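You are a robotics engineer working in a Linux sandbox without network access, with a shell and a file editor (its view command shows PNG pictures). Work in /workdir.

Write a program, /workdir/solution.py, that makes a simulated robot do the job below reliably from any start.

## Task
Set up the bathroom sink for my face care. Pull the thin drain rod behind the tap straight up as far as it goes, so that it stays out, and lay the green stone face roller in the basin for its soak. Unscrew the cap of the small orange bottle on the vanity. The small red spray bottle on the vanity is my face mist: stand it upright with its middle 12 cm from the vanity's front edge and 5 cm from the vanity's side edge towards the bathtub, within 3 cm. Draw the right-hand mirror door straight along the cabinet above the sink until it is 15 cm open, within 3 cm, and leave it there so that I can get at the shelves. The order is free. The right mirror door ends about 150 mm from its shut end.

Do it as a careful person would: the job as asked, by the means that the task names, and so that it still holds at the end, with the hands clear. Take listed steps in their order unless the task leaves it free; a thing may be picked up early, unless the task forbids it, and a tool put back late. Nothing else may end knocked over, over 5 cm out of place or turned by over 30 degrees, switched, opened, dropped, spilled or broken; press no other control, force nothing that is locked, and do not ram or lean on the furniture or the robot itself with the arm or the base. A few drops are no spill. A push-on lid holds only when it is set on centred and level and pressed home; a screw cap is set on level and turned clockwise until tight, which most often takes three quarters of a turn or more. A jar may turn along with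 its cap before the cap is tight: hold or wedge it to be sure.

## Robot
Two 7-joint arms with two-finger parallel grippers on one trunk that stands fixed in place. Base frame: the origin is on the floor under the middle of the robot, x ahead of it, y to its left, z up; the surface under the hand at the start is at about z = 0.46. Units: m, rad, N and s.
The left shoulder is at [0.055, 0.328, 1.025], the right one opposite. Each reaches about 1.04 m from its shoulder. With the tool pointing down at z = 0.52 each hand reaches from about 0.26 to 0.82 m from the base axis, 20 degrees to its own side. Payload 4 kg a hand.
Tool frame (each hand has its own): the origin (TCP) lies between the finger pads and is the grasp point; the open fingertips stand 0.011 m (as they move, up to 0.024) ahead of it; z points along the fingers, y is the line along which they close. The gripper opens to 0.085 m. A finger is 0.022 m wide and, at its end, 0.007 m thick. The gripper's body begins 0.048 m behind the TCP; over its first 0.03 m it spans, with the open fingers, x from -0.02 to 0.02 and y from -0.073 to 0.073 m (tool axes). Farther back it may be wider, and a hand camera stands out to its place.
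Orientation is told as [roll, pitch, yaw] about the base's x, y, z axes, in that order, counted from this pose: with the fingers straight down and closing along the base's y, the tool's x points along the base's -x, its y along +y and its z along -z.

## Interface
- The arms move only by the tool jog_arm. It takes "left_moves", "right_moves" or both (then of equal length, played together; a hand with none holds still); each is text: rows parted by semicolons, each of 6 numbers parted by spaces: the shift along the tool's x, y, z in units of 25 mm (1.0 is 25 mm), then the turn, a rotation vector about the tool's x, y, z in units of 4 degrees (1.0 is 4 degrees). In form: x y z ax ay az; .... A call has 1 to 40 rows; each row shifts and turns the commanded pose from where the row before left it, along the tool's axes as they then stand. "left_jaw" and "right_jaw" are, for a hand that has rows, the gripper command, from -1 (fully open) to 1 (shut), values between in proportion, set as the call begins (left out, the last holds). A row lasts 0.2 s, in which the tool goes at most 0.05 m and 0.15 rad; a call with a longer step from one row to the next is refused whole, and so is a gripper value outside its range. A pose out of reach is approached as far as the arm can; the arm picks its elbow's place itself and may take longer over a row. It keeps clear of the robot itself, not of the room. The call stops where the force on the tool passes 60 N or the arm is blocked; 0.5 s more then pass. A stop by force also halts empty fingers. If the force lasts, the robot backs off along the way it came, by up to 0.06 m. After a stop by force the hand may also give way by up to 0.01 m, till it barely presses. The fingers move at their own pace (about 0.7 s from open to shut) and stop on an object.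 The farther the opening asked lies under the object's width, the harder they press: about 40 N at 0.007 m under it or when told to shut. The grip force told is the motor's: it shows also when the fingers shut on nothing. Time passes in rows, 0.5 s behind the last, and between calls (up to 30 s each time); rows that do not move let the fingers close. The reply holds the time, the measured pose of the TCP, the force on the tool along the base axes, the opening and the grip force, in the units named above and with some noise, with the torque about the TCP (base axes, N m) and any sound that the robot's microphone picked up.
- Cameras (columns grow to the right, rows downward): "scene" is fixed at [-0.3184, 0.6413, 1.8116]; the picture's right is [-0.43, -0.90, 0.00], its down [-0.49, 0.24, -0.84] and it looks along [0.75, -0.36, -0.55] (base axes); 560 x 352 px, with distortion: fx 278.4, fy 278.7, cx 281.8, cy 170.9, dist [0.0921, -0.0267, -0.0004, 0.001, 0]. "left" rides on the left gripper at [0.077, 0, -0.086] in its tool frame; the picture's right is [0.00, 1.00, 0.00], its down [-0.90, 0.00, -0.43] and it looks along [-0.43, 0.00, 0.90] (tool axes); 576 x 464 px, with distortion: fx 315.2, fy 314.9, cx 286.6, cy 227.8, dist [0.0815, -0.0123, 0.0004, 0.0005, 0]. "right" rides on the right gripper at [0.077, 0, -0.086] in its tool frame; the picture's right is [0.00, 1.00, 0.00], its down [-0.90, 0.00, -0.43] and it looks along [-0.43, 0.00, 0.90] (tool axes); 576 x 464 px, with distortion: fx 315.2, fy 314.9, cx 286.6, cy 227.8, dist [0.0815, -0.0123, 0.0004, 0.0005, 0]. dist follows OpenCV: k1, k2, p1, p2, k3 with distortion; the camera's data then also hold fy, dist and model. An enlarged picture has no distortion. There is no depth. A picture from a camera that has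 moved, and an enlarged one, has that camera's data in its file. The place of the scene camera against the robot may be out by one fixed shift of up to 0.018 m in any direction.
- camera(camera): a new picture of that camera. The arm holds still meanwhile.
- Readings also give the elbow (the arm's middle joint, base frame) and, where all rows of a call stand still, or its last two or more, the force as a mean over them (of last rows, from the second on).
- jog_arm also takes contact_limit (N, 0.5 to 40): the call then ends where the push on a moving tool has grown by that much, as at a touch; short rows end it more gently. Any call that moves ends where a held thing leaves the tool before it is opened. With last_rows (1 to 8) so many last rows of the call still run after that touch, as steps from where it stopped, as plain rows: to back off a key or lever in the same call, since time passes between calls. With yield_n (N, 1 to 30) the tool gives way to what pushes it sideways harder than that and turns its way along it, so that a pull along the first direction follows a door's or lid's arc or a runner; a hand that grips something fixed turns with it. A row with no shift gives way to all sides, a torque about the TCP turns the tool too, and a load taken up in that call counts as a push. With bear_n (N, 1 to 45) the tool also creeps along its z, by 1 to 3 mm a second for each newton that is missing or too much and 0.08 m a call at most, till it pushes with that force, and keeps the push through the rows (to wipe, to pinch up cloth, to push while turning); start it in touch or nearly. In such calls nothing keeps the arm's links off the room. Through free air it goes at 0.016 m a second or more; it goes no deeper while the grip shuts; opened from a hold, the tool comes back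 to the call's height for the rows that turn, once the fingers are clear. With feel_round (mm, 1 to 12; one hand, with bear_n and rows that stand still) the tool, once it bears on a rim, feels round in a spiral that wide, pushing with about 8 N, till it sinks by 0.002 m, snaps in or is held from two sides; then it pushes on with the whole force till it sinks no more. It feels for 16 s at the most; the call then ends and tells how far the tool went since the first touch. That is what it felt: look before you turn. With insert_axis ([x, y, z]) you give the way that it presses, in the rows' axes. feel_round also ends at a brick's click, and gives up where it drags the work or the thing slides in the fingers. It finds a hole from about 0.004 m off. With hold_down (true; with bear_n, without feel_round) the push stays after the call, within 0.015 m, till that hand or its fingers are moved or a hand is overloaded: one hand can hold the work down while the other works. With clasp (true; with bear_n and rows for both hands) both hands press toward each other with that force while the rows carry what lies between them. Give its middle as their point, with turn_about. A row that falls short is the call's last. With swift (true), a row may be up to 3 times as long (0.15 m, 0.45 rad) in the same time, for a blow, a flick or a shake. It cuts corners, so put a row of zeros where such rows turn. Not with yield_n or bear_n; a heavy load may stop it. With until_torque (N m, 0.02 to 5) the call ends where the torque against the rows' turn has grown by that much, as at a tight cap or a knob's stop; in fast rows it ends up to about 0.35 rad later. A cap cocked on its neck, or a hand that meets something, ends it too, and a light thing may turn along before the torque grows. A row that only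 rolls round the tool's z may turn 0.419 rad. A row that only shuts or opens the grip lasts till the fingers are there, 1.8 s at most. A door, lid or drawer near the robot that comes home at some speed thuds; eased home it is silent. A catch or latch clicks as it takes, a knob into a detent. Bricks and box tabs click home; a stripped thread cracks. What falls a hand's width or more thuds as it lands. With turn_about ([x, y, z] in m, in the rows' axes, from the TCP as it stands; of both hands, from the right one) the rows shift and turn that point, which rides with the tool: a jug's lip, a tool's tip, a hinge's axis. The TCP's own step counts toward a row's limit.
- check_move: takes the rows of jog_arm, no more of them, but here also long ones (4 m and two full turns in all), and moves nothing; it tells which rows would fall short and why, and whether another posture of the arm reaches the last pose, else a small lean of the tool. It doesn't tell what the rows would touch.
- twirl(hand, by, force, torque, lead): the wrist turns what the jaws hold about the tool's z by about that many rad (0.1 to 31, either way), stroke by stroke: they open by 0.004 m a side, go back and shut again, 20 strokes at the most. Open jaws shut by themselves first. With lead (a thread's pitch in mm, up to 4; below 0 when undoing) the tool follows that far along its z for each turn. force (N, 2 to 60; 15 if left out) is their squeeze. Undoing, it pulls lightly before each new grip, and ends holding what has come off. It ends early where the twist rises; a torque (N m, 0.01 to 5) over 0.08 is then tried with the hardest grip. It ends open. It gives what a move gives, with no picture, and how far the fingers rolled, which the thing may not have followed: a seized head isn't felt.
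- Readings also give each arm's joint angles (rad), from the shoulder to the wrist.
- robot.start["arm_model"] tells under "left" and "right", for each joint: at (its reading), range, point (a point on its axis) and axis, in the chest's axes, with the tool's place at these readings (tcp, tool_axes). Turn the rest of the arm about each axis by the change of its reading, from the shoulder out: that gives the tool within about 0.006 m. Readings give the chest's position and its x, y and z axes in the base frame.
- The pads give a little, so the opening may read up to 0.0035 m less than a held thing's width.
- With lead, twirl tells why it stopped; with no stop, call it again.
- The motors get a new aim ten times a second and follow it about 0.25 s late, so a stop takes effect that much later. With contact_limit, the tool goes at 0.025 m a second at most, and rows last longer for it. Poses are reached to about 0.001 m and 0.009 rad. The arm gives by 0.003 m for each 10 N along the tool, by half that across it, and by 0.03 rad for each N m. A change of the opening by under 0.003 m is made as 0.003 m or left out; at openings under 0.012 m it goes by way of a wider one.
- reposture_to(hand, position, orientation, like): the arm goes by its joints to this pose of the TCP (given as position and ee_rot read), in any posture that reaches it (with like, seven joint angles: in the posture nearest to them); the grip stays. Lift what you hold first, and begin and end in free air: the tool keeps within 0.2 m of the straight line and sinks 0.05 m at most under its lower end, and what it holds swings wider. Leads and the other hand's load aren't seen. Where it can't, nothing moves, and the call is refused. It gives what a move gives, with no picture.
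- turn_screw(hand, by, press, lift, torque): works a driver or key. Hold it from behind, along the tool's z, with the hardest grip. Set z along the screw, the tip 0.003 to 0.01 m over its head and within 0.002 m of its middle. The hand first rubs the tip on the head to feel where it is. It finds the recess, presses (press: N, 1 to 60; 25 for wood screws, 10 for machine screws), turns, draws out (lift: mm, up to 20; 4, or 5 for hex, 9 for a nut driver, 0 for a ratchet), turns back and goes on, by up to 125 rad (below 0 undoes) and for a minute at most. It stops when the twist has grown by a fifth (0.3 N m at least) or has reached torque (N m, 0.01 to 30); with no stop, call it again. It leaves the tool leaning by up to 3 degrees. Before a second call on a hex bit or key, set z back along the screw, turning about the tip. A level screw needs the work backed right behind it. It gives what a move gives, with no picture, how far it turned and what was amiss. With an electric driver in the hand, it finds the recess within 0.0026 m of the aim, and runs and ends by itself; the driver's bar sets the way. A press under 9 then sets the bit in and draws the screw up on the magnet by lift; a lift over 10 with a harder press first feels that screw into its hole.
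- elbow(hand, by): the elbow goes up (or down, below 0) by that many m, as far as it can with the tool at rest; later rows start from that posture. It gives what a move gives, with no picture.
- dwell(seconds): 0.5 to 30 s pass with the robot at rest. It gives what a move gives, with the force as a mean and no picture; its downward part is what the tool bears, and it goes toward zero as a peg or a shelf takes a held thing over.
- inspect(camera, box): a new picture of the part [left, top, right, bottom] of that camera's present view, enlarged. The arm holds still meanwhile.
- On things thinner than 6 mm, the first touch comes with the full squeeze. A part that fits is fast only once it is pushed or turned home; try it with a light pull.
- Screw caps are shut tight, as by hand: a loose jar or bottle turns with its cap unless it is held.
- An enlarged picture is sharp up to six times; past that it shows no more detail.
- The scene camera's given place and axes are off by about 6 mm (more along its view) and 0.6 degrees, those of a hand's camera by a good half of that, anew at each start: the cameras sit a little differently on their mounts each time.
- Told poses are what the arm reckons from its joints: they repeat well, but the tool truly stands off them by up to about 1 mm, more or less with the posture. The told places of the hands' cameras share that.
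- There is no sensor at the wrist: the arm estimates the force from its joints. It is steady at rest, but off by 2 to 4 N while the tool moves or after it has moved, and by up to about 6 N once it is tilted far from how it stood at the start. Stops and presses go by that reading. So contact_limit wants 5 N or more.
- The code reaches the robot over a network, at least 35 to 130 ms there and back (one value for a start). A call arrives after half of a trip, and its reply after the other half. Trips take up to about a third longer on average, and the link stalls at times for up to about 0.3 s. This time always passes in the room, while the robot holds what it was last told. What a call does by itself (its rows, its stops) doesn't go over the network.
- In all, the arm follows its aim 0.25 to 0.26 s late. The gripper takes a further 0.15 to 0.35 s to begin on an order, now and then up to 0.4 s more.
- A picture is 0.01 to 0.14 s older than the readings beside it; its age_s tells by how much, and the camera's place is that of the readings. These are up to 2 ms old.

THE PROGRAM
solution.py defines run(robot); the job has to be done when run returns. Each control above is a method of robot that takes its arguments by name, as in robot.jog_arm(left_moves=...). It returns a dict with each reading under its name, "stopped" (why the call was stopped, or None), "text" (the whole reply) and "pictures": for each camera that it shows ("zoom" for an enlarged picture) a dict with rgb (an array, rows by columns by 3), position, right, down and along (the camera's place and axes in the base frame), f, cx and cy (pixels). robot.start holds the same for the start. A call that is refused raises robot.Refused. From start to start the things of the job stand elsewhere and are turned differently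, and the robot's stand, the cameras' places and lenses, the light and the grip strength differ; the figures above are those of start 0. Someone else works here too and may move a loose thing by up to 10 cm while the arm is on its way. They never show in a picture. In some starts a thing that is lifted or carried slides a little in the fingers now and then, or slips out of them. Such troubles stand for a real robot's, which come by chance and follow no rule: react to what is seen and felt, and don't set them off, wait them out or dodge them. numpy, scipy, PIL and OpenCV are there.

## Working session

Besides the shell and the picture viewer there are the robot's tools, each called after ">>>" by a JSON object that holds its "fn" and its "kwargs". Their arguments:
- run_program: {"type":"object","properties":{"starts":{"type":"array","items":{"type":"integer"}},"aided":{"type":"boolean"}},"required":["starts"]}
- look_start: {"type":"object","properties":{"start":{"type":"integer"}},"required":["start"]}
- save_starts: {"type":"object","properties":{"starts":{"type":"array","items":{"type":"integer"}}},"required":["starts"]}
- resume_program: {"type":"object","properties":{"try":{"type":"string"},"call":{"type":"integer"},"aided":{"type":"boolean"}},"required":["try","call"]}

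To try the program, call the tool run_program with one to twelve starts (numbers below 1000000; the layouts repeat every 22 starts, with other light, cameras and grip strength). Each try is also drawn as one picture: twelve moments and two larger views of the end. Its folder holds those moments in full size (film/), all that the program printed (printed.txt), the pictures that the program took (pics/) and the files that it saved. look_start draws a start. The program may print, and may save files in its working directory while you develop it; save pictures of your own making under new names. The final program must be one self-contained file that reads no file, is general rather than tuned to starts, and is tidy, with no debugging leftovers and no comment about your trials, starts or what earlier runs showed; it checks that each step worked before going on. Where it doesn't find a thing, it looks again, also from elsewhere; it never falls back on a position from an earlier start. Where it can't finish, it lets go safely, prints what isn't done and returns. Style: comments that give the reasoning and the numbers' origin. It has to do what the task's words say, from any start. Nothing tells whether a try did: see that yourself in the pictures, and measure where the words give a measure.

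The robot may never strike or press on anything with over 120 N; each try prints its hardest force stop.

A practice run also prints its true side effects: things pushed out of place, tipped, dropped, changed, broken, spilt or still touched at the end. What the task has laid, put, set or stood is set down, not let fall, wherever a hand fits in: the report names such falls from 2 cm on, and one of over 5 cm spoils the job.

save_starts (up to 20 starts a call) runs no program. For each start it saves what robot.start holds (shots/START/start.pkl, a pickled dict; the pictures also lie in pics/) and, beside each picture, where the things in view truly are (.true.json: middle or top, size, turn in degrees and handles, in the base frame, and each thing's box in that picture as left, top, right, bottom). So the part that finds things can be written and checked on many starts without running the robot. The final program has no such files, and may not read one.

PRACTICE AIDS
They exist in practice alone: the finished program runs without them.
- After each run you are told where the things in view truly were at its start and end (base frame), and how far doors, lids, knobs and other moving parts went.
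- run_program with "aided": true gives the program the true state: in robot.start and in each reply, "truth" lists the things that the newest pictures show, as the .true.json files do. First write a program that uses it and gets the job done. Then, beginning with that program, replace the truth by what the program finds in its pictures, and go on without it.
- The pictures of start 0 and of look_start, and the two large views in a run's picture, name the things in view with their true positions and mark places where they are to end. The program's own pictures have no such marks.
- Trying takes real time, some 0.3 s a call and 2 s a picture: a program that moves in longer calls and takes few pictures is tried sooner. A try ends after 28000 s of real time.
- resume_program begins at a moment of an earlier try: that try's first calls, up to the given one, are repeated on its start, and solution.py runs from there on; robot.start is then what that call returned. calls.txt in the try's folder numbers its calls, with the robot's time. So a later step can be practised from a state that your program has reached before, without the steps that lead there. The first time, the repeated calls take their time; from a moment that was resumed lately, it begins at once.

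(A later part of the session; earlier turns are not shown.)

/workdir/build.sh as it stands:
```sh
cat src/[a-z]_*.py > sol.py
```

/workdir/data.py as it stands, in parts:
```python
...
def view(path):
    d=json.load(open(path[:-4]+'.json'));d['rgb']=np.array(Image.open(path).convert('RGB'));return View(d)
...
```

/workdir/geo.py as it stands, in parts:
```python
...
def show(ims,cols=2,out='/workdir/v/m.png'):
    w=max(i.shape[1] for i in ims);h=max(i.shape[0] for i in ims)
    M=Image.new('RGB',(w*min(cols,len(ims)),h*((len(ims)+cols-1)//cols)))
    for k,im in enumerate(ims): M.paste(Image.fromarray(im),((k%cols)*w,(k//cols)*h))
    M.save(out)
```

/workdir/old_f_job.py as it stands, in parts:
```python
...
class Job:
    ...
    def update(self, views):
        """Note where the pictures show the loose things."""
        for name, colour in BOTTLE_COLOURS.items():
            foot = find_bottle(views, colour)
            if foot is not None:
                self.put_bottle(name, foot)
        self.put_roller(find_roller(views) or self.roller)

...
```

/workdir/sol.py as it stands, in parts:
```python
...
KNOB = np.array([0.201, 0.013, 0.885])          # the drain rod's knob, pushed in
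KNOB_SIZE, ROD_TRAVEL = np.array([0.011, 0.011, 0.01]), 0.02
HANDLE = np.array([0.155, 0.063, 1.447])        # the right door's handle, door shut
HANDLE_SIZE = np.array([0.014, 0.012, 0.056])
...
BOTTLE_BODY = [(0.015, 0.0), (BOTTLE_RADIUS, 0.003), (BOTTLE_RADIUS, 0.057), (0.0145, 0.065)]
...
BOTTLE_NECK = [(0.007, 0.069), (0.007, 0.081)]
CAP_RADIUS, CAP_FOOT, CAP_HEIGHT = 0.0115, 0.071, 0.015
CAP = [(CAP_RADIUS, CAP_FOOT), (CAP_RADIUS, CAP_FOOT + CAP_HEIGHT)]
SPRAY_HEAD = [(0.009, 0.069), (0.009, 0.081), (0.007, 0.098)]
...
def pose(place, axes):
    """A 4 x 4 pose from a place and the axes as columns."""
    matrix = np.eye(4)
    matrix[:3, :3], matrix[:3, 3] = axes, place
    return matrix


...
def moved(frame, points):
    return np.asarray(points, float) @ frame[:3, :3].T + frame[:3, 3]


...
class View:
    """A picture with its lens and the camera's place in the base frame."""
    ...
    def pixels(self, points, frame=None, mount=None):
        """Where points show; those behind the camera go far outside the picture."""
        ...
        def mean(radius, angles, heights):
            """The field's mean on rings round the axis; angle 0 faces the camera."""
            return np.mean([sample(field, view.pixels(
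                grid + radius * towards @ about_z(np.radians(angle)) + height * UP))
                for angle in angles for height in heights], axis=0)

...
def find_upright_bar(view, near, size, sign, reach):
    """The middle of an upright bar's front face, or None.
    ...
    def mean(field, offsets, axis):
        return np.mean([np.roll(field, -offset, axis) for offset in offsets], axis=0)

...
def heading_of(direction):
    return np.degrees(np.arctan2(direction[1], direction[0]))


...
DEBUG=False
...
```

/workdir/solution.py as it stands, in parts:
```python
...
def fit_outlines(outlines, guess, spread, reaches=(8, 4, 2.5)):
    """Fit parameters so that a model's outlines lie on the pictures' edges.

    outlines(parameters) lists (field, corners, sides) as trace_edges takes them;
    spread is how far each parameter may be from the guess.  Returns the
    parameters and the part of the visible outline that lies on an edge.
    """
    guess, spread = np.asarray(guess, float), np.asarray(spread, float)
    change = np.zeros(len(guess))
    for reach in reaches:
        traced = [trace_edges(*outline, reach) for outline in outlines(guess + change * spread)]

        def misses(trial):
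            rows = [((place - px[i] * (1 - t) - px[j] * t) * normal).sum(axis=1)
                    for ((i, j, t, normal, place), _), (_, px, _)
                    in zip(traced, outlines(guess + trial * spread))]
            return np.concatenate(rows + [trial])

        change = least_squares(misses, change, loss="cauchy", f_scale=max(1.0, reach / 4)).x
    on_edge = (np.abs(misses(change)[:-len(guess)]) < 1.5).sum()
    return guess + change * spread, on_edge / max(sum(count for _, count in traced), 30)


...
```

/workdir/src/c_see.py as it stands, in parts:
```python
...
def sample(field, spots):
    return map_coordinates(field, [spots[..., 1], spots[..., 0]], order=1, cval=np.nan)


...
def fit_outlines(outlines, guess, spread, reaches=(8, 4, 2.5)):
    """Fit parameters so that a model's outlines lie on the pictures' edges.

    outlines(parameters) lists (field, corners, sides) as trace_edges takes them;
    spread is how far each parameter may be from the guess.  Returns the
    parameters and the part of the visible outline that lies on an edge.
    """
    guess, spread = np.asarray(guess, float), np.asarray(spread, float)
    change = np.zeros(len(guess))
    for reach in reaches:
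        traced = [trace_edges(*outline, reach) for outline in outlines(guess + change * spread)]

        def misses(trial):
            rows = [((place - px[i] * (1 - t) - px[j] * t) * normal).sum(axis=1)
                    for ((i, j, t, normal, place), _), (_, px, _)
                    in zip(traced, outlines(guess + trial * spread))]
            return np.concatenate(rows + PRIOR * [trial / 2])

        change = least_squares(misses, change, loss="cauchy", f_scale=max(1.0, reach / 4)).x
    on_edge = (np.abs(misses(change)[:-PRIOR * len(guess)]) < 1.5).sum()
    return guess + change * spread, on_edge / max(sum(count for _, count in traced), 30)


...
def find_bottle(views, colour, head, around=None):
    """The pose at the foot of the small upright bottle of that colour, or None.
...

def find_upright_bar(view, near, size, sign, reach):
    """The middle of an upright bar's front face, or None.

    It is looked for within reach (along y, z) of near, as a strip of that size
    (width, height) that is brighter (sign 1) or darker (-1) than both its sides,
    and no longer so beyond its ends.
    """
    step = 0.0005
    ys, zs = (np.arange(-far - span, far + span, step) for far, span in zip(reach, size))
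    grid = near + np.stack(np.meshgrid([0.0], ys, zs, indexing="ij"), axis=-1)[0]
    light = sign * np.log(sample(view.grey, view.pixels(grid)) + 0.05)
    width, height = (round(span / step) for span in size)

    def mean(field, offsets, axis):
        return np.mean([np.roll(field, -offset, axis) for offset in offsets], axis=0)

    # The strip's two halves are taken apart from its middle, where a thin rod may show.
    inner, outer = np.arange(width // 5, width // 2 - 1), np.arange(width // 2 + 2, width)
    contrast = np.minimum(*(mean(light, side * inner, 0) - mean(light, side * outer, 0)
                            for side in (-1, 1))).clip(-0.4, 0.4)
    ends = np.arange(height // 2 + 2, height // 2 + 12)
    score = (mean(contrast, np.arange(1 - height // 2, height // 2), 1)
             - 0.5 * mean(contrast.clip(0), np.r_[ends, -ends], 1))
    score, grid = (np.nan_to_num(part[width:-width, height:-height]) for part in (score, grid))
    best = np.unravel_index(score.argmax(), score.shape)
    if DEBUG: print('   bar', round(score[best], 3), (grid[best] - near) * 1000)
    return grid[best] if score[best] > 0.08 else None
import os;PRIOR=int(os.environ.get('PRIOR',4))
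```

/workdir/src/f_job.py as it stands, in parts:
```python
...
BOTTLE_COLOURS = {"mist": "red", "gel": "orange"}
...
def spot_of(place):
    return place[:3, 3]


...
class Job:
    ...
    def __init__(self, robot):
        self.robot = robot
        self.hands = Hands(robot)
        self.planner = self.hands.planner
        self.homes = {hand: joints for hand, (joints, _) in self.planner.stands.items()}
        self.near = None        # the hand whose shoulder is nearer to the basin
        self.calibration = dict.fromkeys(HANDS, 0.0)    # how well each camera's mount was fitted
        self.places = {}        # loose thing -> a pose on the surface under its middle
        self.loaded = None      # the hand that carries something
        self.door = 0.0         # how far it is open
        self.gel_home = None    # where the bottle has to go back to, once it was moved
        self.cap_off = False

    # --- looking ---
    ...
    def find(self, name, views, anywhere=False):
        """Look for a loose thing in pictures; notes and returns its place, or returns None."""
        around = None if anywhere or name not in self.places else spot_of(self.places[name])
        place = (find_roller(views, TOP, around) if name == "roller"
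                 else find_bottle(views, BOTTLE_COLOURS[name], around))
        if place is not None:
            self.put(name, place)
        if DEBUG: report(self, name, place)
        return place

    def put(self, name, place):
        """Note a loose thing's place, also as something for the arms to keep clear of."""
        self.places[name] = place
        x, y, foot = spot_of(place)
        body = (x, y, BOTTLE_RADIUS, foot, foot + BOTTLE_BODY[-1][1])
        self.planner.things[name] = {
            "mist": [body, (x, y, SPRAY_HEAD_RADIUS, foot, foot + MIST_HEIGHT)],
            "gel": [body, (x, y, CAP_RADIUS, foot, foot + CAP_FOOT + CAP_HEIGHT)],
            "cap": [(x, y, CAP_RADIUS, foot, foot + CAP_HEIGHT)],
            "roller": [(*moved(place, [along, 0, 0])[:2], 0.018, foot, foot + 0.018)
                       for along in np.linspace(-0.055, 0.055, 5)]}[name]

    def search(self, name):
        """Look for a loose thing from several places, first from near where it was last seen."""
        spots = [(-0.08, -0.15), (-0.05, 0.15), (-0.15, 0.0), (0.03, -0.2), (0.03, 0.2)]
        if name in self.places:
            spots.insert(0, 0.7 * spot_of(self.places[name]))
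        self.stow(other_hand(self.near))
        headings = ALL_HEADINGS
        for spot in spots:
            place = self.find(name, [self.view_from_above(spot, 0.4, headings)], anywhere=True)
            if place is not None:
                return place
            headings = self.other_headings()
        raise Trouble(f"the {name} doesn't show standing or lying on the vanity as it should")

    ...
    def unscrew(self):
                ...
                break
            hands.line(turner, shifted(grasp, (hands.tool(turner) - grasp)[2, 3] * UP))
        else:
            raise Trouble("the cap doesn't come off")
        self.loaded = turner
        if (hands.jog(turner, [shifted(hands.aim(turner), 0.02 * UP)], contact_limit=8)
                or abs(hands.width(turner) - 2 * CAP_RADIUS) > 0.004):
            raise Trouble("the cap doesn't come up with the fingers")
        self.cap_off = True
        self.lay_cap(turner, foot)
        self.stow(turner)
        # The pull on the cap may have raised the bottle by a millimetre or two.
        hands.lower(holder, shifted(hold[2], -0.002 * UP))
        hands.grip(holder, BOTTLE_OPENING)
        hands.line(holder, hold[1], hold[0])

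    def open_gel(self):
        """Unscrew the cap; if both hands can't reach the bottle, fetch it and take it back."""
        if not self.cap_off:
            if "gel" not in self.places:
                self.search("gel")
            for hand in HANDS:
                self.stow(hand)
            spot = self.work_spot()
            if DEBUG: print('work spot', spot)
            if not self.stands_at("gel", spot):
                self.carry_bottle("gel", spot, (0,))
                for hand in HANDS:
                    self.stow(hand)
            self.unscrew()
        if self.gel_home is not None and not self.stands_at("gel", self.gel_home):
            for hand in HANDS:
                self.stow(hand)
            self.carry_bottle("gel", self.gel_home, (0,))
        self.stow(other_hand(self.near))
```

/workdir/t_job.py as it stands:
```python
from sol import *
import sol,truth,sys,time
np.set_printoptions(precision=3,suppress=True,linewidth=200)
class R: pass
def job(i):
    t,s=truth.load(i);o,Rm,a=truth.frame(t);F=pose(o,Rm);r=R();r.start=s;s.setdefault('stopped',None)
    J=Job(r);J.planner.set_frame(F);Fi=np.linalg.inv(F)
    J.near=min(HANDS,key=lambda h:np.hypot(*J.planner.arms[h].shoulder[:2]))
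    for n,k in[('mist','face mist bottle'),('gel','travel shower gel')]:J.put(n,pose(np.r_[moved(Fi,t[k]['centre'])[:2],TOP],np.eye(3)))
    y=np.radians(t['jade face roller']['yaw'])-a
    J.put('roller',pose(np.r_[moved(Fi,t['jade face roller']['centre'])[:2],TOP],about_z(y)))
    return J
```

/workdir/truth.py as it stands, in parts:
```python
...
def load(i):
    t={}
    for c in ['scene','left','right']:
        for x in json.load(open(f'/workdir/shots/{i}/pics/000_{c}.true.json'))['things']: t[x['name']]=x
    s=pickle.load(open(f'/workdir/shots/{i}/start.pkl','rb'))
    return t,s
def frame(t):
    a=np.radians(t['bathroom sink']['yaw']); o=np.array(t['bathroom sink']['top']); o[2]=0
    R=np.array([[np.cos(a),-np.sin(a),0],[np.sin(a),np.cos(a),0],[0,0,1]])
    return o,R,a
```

```bash
cd /workdir && python - <<'EOF'
s=open('src/c_see.py').read()
s=s.replace("return np.concatenate(rows + PRIOR * [trial / 2])","return np.concatenate(rows + [trial])")
s=s.replace("[:-PRIOR * len(guess)]","[:-len(guess)]")
s=s.replace("import os;PRIOR=int(os.environ.get('PRIOR',4))\n","")
open('src/c_see.py','w').write(s)
EOF
sh build.sh; cat t_bar.py; ls runs/*/grip*.pkl; grep -h GRIP runs/014*/printed.txt runs/015*/printed.txt
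```

```text
from t_fit import *
sol.DEBUG=True
for f,kind in [('010_start0/pics/018_left',0),('010_start0/pics/047_left',0),('014_start3/pics/024_left',0),('014_start3/pics/042_left',0),('014_start3/pics/051_left',1),('014_start3/pics/064_left',2)]:
    v=View(geo.pic('runs/'+f+'.png',False));i=int(f.split('/')[0].split('start')[1]);o,R,a=truth.frame(truth.load(i)[0]);v.frame=pose(o,R)
    v.mount=np.array([-.0036,.001,-.0009,.0019,.0005,.0024]) if i==0 else np.array([-0.0014,-0.0039,-0.0036,-0.0025,0.002,-0.0033])
    if kind==0: find_upright_bar(v,KNOB+[-.0055,0,.01],KNOB_SIZE[1:],-1,(.012,.018))
    else: find_upright_bar(v,HANDLE+[-.007,.1404*(kind-1),0],HANDLE_SIZE[1:],1,(.02,.006))
runs/015_start1/grip1.pkl
runs/015_start1/grip2.pkl
runs/015_start1/grip3.pkl
runs/015_start1/grip4.pkl
runs/015_start11/grip1.pkl
runs/015_start11/grip2.pkl
runs/015_start11/grip3.pkl
runs/015_start11/grip4.pkl
runs/015_start14/grip1.pkl
runs/015_start14/grip2.pkl
runs/015_start14/grip3.pkl
runs/015_start14/grip4.pkl
runs/015_start6/grip1.pkl
runs/015_start6/grip2.pkl
runs/015_start6/grip3.pkl
runs/015_start6/grip4.pkl
GRIP knob [0.1989 0.015  0.885 ] [ 2.1  0.5 -2.5]
GRIP knob [0.1989 0.015  0.905 ] [ 2.1  0.5 -1.5]
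GRIP door's handle [0.1522 0.0645 1.447 ] [ 2.8  1.  -6. ]
GRIP door's handle [0.1528 0.2123 1.447 ] [ 2.2  1.2 -6. ]
GRIP knob [0.1999 0.0162 0.885 ] [ 1.1 -3.2  2. ]
GRIP knob [0.1999 0.0162 0.905 ] [ 1.1 -2.7  3.5]
GRIP door's handle [0.1539 0.0662 1.447 ] [ 1.1 -3.2 -2.5]
GRIP door's handle [0.1538 0.2142 1.447 ] [ 1.2 -3.6 -2.5]
GRIP knob [0.2013 0.0137 0.885 ] [-0.3 -1.2 -0.5]
GRIP knob [0.2013 0.0137 0.904 ] [-0.3 -2.2  0.5]
GRIP door's handle [0.1552 0.0637 1.447 ] [-0.2 -1.7  5.5]
GRIP door's handle [0.1547 0.2137 1.447 ] [ 0.3 -2.4  5.5]
GRIP knob [0.1968 0.0121 0.885 ] [ 4.2 -0.1 -1. ]
GRIP knob [0.1968 0.0121 0.905 ] [ 4.2 -1.1  1. ]
GRIP door's handle [0.151  0.0625 1.447 ] [ 4.   0.5 -3. ]
GRIP door's handle [0.1515 0.2124 1.447 ] [ 3.5  1.2 -3.5]
```

```bash
cd /workdir && cat > t_grip.py <<'EOF'
from sol import *
import sol,glob,pickle,geo,sys
ims=[]
for f in sorted(glob.glob(sys.argv[1]))[:24]:
    d=pickle.load(open(f,'rb'));V=View.__new__(View);V.__dict__.update(d['view']);knob=d['what']=='knob'
    size=KNOB_SIZE if knob else HANDLE_SIZE;p=d['true']
    box=np.array([p+size/2*[-1,a,b] for a,b in((-1,-1),(1,-1),(1,1),(-1,1))]);px=V.pixels(box);c=px.mean(0).astype(int);h=70 if knob else 110;S=300/(2*h)
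    im=cv2.copyMakeBorder((V.rgb**0.7*255).astype(np.uint8),h,h,h,h,0)[c[1]:c[1]+2*h,c[0]:c[0]+2*h];im=cv2.resize(im,(300,300),interpolation=cv2.INTER_CUBIC)
    for q in (px-c+h+.5)*S: cv2.circle(im,tuple(q.astype(int)),2,(0,255,0),-1)
    s=find_upright_bar(V,d['near']-[size[0]/2,0,0],size[1:],-1 if knob else 1,(.012,.018) if knob else (.02,.006))
    if s is not None:
        for q in (V.pixels(np.array([s+size/2*[0,a,b] for a,b in((-1,-1),(1,-1),(1,1),(-1,1))]))-c+h+.5)*S: cv2.circle(im,tuple(q.astype(int)),2,(255,0,0),-1)
    cv2.putText(im,f[5:],(2,12),0,0.45,(0,255,255));ims.append(im)
geo.show(ims,4)
EOF
python t_grip.py 'runs/015*/grip*.pkl'
```

```text
(no output)
```

View /workdir/v/m.png

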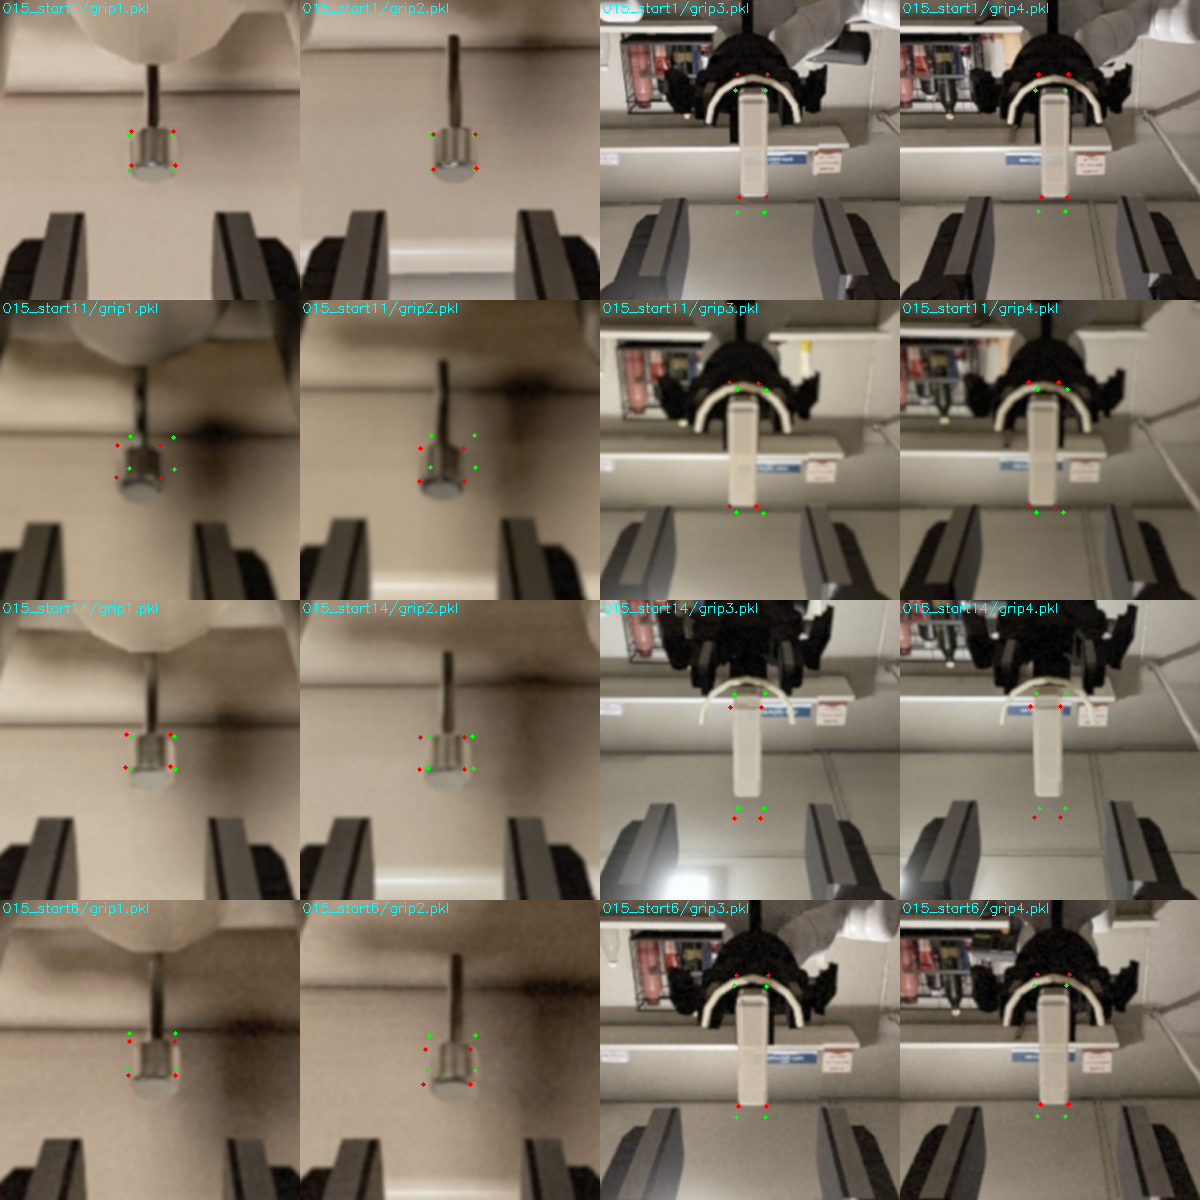

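```bash
cd /workdir && for r in runs/014_start3 runs/015_start*; do echo == $r; grep -A2 "take knob" $r/printed.txt | cut -c1-400; grep "^  door" $r/printed.txt; done
```

```text
== runs/014_start3
== runs/015_start1
take knob left 0.0119 [ 0.9903 -0.5651  4.2   ] [ 0.5663 -0.0004 -0.8242] [-0.8242  0.0006 -0.5663]
  (0.0001 2.6)  (0.0007 5.2)  (0.0050 7.3)  (0.0081 8.1)  (0.0116 8.2)  (0.0144 7.2)  (0.0174 7.2)  (0.0201 9.8)  (0.0201 13.3)   bar 0.316 [0.  2.5 8.5]
GRIP knob [0.1989 0.015  0.905 ] [ 2.1  0.5 -1.5]
  door 0.0014692600020385915 [ 0.9894  0.8491 -0.6   ] 0.0119
  door 0.14373902983630193 [ 5.237  -7.2093  1.6   ] 0.0119
  door 0.14996156832291196 [ 4.2467 -6.5028  0.9   ] 0.0119
== runs/015_start11
take knob left 0.0115 [-0.998  -2.2009  0.5   ] [ 0.4697 -0.0016 -0.8828] [-0.8828 -0.0008 -0.4697]
  (0.0005 1.8)  (0.0042 -0.2)  (0.0068 -0.5)  (0.0100 1.2)  (0.0135 0.1)  (0.0164 0.7)  (0.0193 0.6)  (0.0200 2.9)  (0.0200 6.1)  (0.0200 9.0)  (0.0200 11.5)   bar 0.377 [ 0.   0.5 13.5]
GRIP knob [0.1999 0.0162 0.905 ] [ 1.1 -2.7  3.5]
  door 0.0021873100625778297 [ 1.002  -2.1991  2.1   ] 0.012
  door 0.1495874323859515 [ 2.0024 -2.5981  1.3   ] 0.012
== runs/015_start14
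take knob right 0.0122 [ 0.6328  1.204  -0.3   ] [ 0.4697  0.0026 -0.8828] [-0.8828 -0.0012 -0.4697]
  (0.0018 1.1)  (0.0040 1.7)  (0.0076 2.5)  (0.0106 1.5)  (0.0143 1.8)  (0.0168 0.9)  (0.0198 1.6)  (0.0198 4.7)  (0.0198 8.3)  (0.0198 11.7)   bar 0.144 [ 0.  -1.5  9.5]
GRIP knob [0.2013 0.0137 0.904 ] [-0.3 -2.2  0.5]
  door 0.0015312788926281212 [ 0.3424  3.7487 -0.7   ] 0.0122
  door 0.14231583061685088 [-4.5863 -3.337  -0.1   ] 0.0122
  door 0.15080107474889892 [-1.9715 -2.8343 -0.8   ] 0.0122
== runs/015_start6
take knob left 0.012 [ 0.989  -0.2863 -1.7   ] [ 0.468  -0.0005 -0.8837] [-0.8837 -0.0028 -0.468 ]
  (0.0028 1.5)  (0.0059 2.2)  (0.0090 1.8)  (0.0116 3.3)  (0.0147 2.0)  (0.0173 2.6)  (0.0201 3.4)  (0.0201 8.8)  (0.0202 14.3)   bar 0.172 [ 0. -2. 11.]
GRIP knob [0.1968 0.0121 0.905 ] [ 4.2 -1.1  1. ]
  door 3.2785446631392046e-05 [-2.4041  0.0083 -2.4   ] 0.012
  door 0.14477692755433236 [ 0.2614 -6.2235 -1.    ] 0.012
  door 0.1504337482049286 [-0.8029 -7.2805 -2.4   ] 0.012
```

```bash
cd /workdir && python - <<'EOF'
s=open('src/c_see.py').read()
a=s.index('def find_upright_bar(')
s=s[:a]+'''def find_upright_bar(view, near, size, sign, reach):
    """The y of an upright bar, or None.

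    It is looked for within reach on either side of near, as a strip of that size
    (width, height) that is brighter (sign 1) or darker (-1) than both its sides.
    """
    width, height = size
    ys, zs = np.arange(-reach, reach, 0.0005), np.linspace(-height / 2, height / 2, 20)
    grid = near + np.stack(np.meshgrid([0.0], ys, zs, indexing="ij"), axis=-1)[0]

    def light(offsets):
        return sign * np.log(0.05 + np.mean(
            [sample(view.grey, view.pixels(grid + [0.0, offset, 0.0])) for offset in offsets], axis=0))

    inner, outer = np.linspace(0, 0.35 * width, 4), width / 2 + np.linspace(0.0007, 0.003, 4)
    contrast = np.minimum(*(light(side * inner) - light(side * outer) for side in (-1, 1)))
    score = np.nan_to_num(contrast).clip(-0.4, 0.4).mean(axis=1)
    if DEBUG: print('   bar', round(score.max(), 3), 'at', round(ys[score.argmax()] * 1000, 1), 'rival', round(score[np.abs(ys - ys[score.argmax()]) > 0.006].max(), 3))
    return near[1] + ys[score.argmax()] if score.max() > 0.06 else None
'''
open('src/c_see.py','w').write(s)
EOF
sh build.sh; cat > t_grip2.py <<'EOF'
from sol import *
import sol,glob,pickle,geo,sys,truth
sol.DEBUG=1
for f in sorted(glob.glob(sys.argv[1])):
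    d=pickle.load(open(f,'rb'));V=View.__new__(View);V.__dict__.update(d['view']);knob=d['what']=='knob'
    y=find_upright_bar(V,np.r_[KNOB[:2],.867],(.0025,.012),-1,.012) if knob else find_upright_bar(V,d['near']-[.007,0,0],(.012,.036),1,.02)
    print(f,d['what'],None if y is None else round((y-d['true'][1])*1000,1))
for f,kind in [('010_start0/pics/018_left',0),('010_start0/pics/047_left',0),('014_start3/pics/024_left',0),('014_start3/pics/042_left',0),('014_start3/pics/051_left',1),('014_start3/pics/064_left',2)]:
    v=View(geo.pic('runs/'+f+'.png',False));i=int(f.split('/')[0].split('start')[1]);o,R,a=truth.frame(truth.load(i)[0]);v.frame=pose(o,R)
    v.mount=np.array([-.0036,.001,-.0009,.0019,.0005,.0024]) if i==0 else np.array([-0.0014,-0.0039,-0.0036,-0.0025,0.002,-0.0033])
    if kind==0: find_upright_bar(v,np.r_[KNOB[:2],.867],(.0025,.012),-1,.012)
    else: find_upright_bar(v,HANDLE+[-.007,.1404*(kind-1),0],(.012,.036),1,.02)
EOF
python t_grip2.py 'runs/015*/grip*.pkl' | paste - -
```

```text
   bar 0.4 at 2.5 rival -0.001	runs/015_start1/grip1.pkl knob 0.5
   bar 0.381 at 2.5 rival -0.01	runs/015_start1/grip2.pkl knob 0.5
   bar 0.227 at 2.0 rival 0.067	runs/015_start1/grip3.pkl door's handle 0.5
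   bar 0.26 at 0.0 rival 0.009	runs/015_start1/grip4.pkl door's handle 0.7
   bar 0.4 at 0.0 rival -0.018	runs/015_start11/grip1.pkl knob -3.2
   bar 0.17 at 1.0 rival -0.02	runs/015_start11/grip2.pkl knob -2.2
   bar 0.231 at -0.5 rival 0.046	runs/015_start11/grip3.pkl door's handle -3.7
   bar 0.26 at -2.5 rival 0.181	runs/015_start11/grip4.pkl door's handle -4.1
   bar 0.4 at 0.0 rival -0.015	runs/015_start14/grip1.pkl knob -0.7
   bar 0.298 at -0.5 rival -0.035	runs/015_start14/grip2.pkl knob -1.2
   bar 0.329 at -1.0 rival 0.004	runs/015_start14/grip3.pkl door's handle -1.7
   bar 0.349 at -2.5 rival -0.009	runs/015_start14/grip4.pkl door's handle -2.4
   bar 0.4 at -0.5 rival -0.02	runs/015_start6/grip1.pkl knob 0.4
   bar 0.319 at -0.5 rival -0.025	runs/015_start6/grip2.pkl knob 0.4
   bar 0.225 at -0.5 rival 0.061	runs/015_start6/grip3.pkl door's handle 0.0
   bar 0.279 at -1.0 rival 0.175	runs/015_start6/grip4.pkl door's handle 0.2
   bar 0.398 at -1.0 rival -0.027	   bar 0.194 at -1.5 rival -0.012
   bar 0.4 at 1.0 rival -0.019	   bar 0.343 at 1.0 rival -0.025
   bar 0.236 at 0.5 rival 0.007	   bar 0.281 at 0.5 rival 0.003
```

```bash
cd /workdir && ls runs/015_start14; grep -n -i -E "roller|trouble|set down" runs/015_start14/printed.txt | cut -c1-220 | head -40; tail -5 runs/015_start14/printed.txt | cut -c1-600; cat x_head.py x_run.py
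```

```text
calls.txt
film
film.png
grip1.pkl
grip2.pkl
grip3.pkl
grip4.pkl
pics
printed.txt
solution.py
6:   roller 0.057 0.031 0.00123
7:   roller 0.135 0.027 0.00137
8:   roller 0.137 0.028 0.00141
9:   roller 0.084 0.027 0.00087
10:   seen roller [-0.1911 -0.1818  0.829 ] err mm [-2.6  0.9] t 13.8
25:   roller 0.138 0.028 0.00142
26:   seen roller [-0.1915 -0.1849  0.829 ] err mm [-3.1 -2.3] t 71.4
27:   roller 0.14 0.028 0.00142
28:   seen roller [-0.192  -0.1852  0.829 ] err mm [-3.5 -2.5] t 73.3
29:take roller right 0.0122 [-0.1385 -0.9904  0.5   ] [-0.1723 -0.1985 -0.9648] [ 0.6324  0.7286 -0.2629]
30:Trouble with the face roller: the right hand ended 101 mm off its aim (stopped in row 24 (right hand): the held thing left the tool; the commanded pose is now the measured one).
31:   roller 0.136 0.028 0.00139
47:Trouble with the face mist: the mist isn't found twice in the same place.
62:Trouble with the face mist: the mist isn't found twice in the same place.
73:Trouble with the face mist: the mist isn't found twice in the same place.
88:set down True [0.0008 0.0002 0.0059] [0.8481 0.1439 1.6   ] 0.0331
108:Trouble with the orange bottle: the cap doesn't come off.
113:Trouble with the orange bottle: no clear posture reaches it.
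134:Trouble with the orange bottle: the gel isn't found twice in the same place.
   bottle score orange [0.74] share 0.16 [0.0069 0.0039]
   bottle score orange [0.61] share 0.46 [-0.0126 -0.0113]
   seen gel [-0.1284 -0.2347  0.829 ] err mm [13.2  0.1] t 712.8
Trouble with the orange bottle: the gel isn't found twice in the same place.
Not done: the face mist, the orange bottle.
np.set_printoptions(precision=4,suppress=True,linewidth=200)
class P:
    frame=np.eye(4);stands={}
class H(Hands):
    def __init__(s,robot):
        s.robot=robot;s.planner=P();s.aims={};s.note(robot.start)
        for h in HANDS:s.resync(h)
    def state(s,tag=''):
        r=s.reading;t=s.robot.camera(camera=s.holder).get('truth') or []
        g=[(x['name'][-3:],x['centre'],x['yaw'],x['tilt']) for x in t if 'gel' in x['name']]
        T,Hd=s.turner,s.holder
        print(tag,'T',r[T+'_torque'],r[Hd+'_torque'],'F',r[T+'_force'],'w',r[T+'_grip_width'],r[T+'_grip_force'],g,(r['stopped'] or '')[:60])
        s.g=g;return len(g)==2 and abs(degrees_between(g[0][2],g[1][2]))>3
def rot(tool,point,vec):
    R=Rotation.from_rotvec(vec).as_matrix();return pose(point+R@(tool[:3,3]-point),R@tool[:3,:3])
def run(robot):
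    J=Job(robot);J.planner.set_frame(true_frame(robot));J.near='left';h=J.hands;T='left'
    ax=aimed(90,90)
    P=lambda x,y,z:pose([x,y,z],ax)
    opts=[([pose([-0.2,-0.1,0.97],aimed(hd,90)),pose([-0.2,-0.1,0.87],aimed(hd,90)),pose([-0.1,-0.1,0.9],aimed(hd,90)),pose([-0.03,0,0.76],aimed(hd,90)),pose([-0.12,0,0.85],aimed(hd,90))],0) for hd in (90,-90)]
    c=h.travel(J.planner.rank(T,opts,4*[(0.01,('vanity',))]),0.01);ax=c.script[0][:3,:3];print(ax)
    def touch(x,y,z0,depth):
        h.jog(T,[P(x,y,max(z0,h.tool(T)[2,3])),P(x,y,z0)]);f0=h.force(T)[2]
        s=h.jog(T,[P(x,y,z0-depth)],speed=0.015,contact_limit=7)
        z=h.tool(T)[:3,3];print((x,y),'w',h.width(T),z,'F',h.force(T),f0,bool(s))
        h.jog(T,[shifted(h.aim(T),0.012*UP)]);h.resync(T)
    for w in (0.04,0.023,0.012,0.0):
        h.grip(T,w);h.jog(T,[P(-0.205,-0.1,0.88)])
        touch(-0.205,-0.1,0.862,0.025)
        g=P(-0.205,-0.1,0.845);h.jog(T,[g],speed=0.02);print('   pressed',h.tool(T)[2,3],h.force(T));h.jog(T,[P(-0.205,-0.1,0.88)])
    for x in (-0.175,-0.16,-0.145,-0.13,-0.115,-0.1,-0.08,-0.06,-0.04,-0.02):
        touch(x,0.0,h.tool(T)[2,3],0.09)
    for y in (-0.04,-0.07,-0.1,-0.13,-0.155,-0.175,-0.19):
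        h.jog(T,[shifted(h.aim(T),0.04*UP)]);touch(-0.033,y,h.tool(T)[2,3],0.09)
    h.jog(T,[shifted(h.aim(T),0.08*UP)])
```

```bash
cd /workdir && python - <<'EOF'
from t_job import *
for i in range(22):
    J=job(i);r=J.places['roller'];b=np.linalg.inv(J.planner.frame)
    print(i,'base',b[:2,3],'%4.0f'%heading_of(b[:3,0]),'roller',r[:2,3],'%5.0f'%heading_of(r[:3,0]),'gel',J.places['gel'][:2,3],'mist',J.places['mist'][:2,3])
EOF
```

```text
Traceback (most recent call last):
  File "<stdin>", line 3, in <module>
  File "/workdir/t_job.py", line 9, in job
    for n,k in[('mist','face mist bottle'),('gel','travel shower gel')]:J.put(n,pose(np.r_[moved(Fi,t[k]['centre'])[:2],TOP],np.eye(3)))
                                                                        ~~~~~^^^^^^^^^^^^^^^^^^^^^^^^^^^^^^^^^^^^^^^^^^^^^^^^^^^^^^^^^^^
  File "/workdir/sol.py", line 1168, in put
    "mist": [body, (x, y, SPRAY_HEAD_RADIUS, foot, foot + MIST_HEIGHT)],
                          ^^^^^^^^^^^^^^^^^
NameError: name 'SPRAY_HEAD_RADIUS' is not defined
```

```bash
cd /workdir && python - <<'EOF'
s=open('src/f_job.py').read()
old=s[s.index('    def put(self'):s.index('    def search(self')]
new='''    def put(self, name, place):
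        """Note a loose thing's place, also as something for the arms to keep clear of."""
        self.places[name] = place
        x, y, foot = spot_of(place)
        if name == "roller":
            parts = [(*moved(place, [along, 0, 0])[:2], 0.018, foot, foot + 0.018)
                     for along in np.linspace(-0.055, 0.055, 5)]
        elif name == "cap":
            parts = [(x, y, CAP_RADIUS, foot, foot + CAP_HEIGHT)]
        else:
            parts = [(x, y, max(radius for radius, _ in part), foot, foot + part[-1][1])
                     for part in (BOTTLE_BODY, self.heads[name])]
        self.planner.things[name] = parts

'''
s=s.replace(old,new)
s=s.replace("find_bottle(views, BOTTLE_COLOURS[name], around))","find_bottle(views, BOTTLE_COLOURS[name], self.heads[name], around))")
s=s.replace("        self.cap_off = False\n","        self.heads = {\"mist\": SPRAY_HEAD, \"gel\": CAP}      # what tops the bottles at present\n")
s=s.replace("        self.cap_off = True\n","        self.heads[\"gel\"] = BOTTLE_NECK\n")
s=s.replace("if not self.cap_off:","if self.heads[\"gel\"] is CAP:")
open('src/f_job.py','w').write(s)
EOF
sh build.sh; python - <<'EOF'
from t_job import *
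for i in range(22):
    J=job(i);r=J.places['roller'];b=np.linalg.inv(J.planner.frame)
    print(i,'base',b[:2,3],'%4.0f'%heading_of(b[:3,0]),'roller',r[:2,3],'%5.0f'%heading_of(r[:3,0]),'gel',J.places['gel'][:2,3],'mist',J.places['mist'][:2,3])
EOF
```

```text
0 base [-0.545 -0.432]    0 roller [-0.17  -0.169]    77 gel [-0.045 -0.277] mist [0.051 0.283]
1 base [-0.745  0.268]  -45 roller [-0.164 -0.195]    90 gel [-0.049 -0.262] mist [0.051 0.283]
2 base [-0.545 -0.432]    0 roller [-0.164 -0.171]   -80 gel [-0.082 -0.272] mist [0.051 0.283]
3 base [-0.595 -0.432]    0 roller [-0.165 -0.195]    90 gel [-0.095 -0.272] mist [0.051 0.283]
4 base [-0.745 -0.032]   45 roller [-0.165 -0.194]    90 gel [-0.104 -0.243] mist [0.052 0.284]
5 base [-0.745  0.168]  -45 roller [-0.187 -0.152]    68 gel [-0.041 -0.29 ] mist [0.051 0.283]
6 base [-0.745  0.068]  -45 roller [-0.165 -0.195]    90 gel [-0.09  -0.234] mist [0.051 0.283]
7 base [-0.745  0.268]  -45 roller [-0.174 -0.171]   -60 gel [-0.045 -0.301] mist [0.051 0.283]
8 base [-0.595 -0.432]    0 roller [-0.178 -0.145]  -104 gel [-0.106 -0.269] mist [0.051 0.283]
9 base [-0.745  0.168]  -45 roller [-0.165 -0.195]    90 gel [-0.064 -0.269] mist [0.051 0.283]
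10 base [-0.745  0.268]  -45 roller [-0.164 -0.195]    90 gel [-0.028 -0.288] mist [0.051 0.283]
11 base [-0.645 -0.432]    0 roller [-0.165 -0.195]    90 gel [-0.032 -0.292] mist [0.051 0.283]
12 base [-0.745  0.268]  -45 roller [-0.173 -0.194]   121 gel [-0.061 -0.26 ] mist [0.051 0.283]
13 base [-0.595 -0.432]    0 roller [-0.165 -0.195]    90 gel [-0.221 -0.298] mist [0.051 0.283]
14 base [-0.745  0.168]   45 roller [-0.19  -0.182]    49 gel [-0.042 -0.254] mist [0.051 0.283]
15 base [-0.745  0.168]  -45 roller [-0.197 -0.158]   -54 gel [-0.074 -0.288] mist [0.051 0.283]
16 base [-0.595 -0.432]    0 roller [-0.165 -0.195]    90 gel [-0.11  -0.228] mist [0.051 0.283]
17 base [-0.595 -0.432]    0 roller [-0.197 -0.138]   -44 gel [-0.06  -0.296] mist [0.051 0.283]
18 base [-0.745  0.068]  -45 roller [-0.185 -0.12 ]    86 gel [-0.088 -0.249] mist [0.051 0.283]
19 base [-0.645 -0.432]    0 roller [-0.16 -0.17]    88 gel [-0.082 -0.235] mist [0.051 0.283]
20 base [-0.545 -0.482]    0 roller [-0.165 -0.156]   -93 gel [-0.078 -0.272] mist [0.051 0.283]
21 base [-0.545 -0.432]    0 roller [-0.161 -0.166]    82 gel [-0.116 -0.303] mist [0.051 0.283]
```

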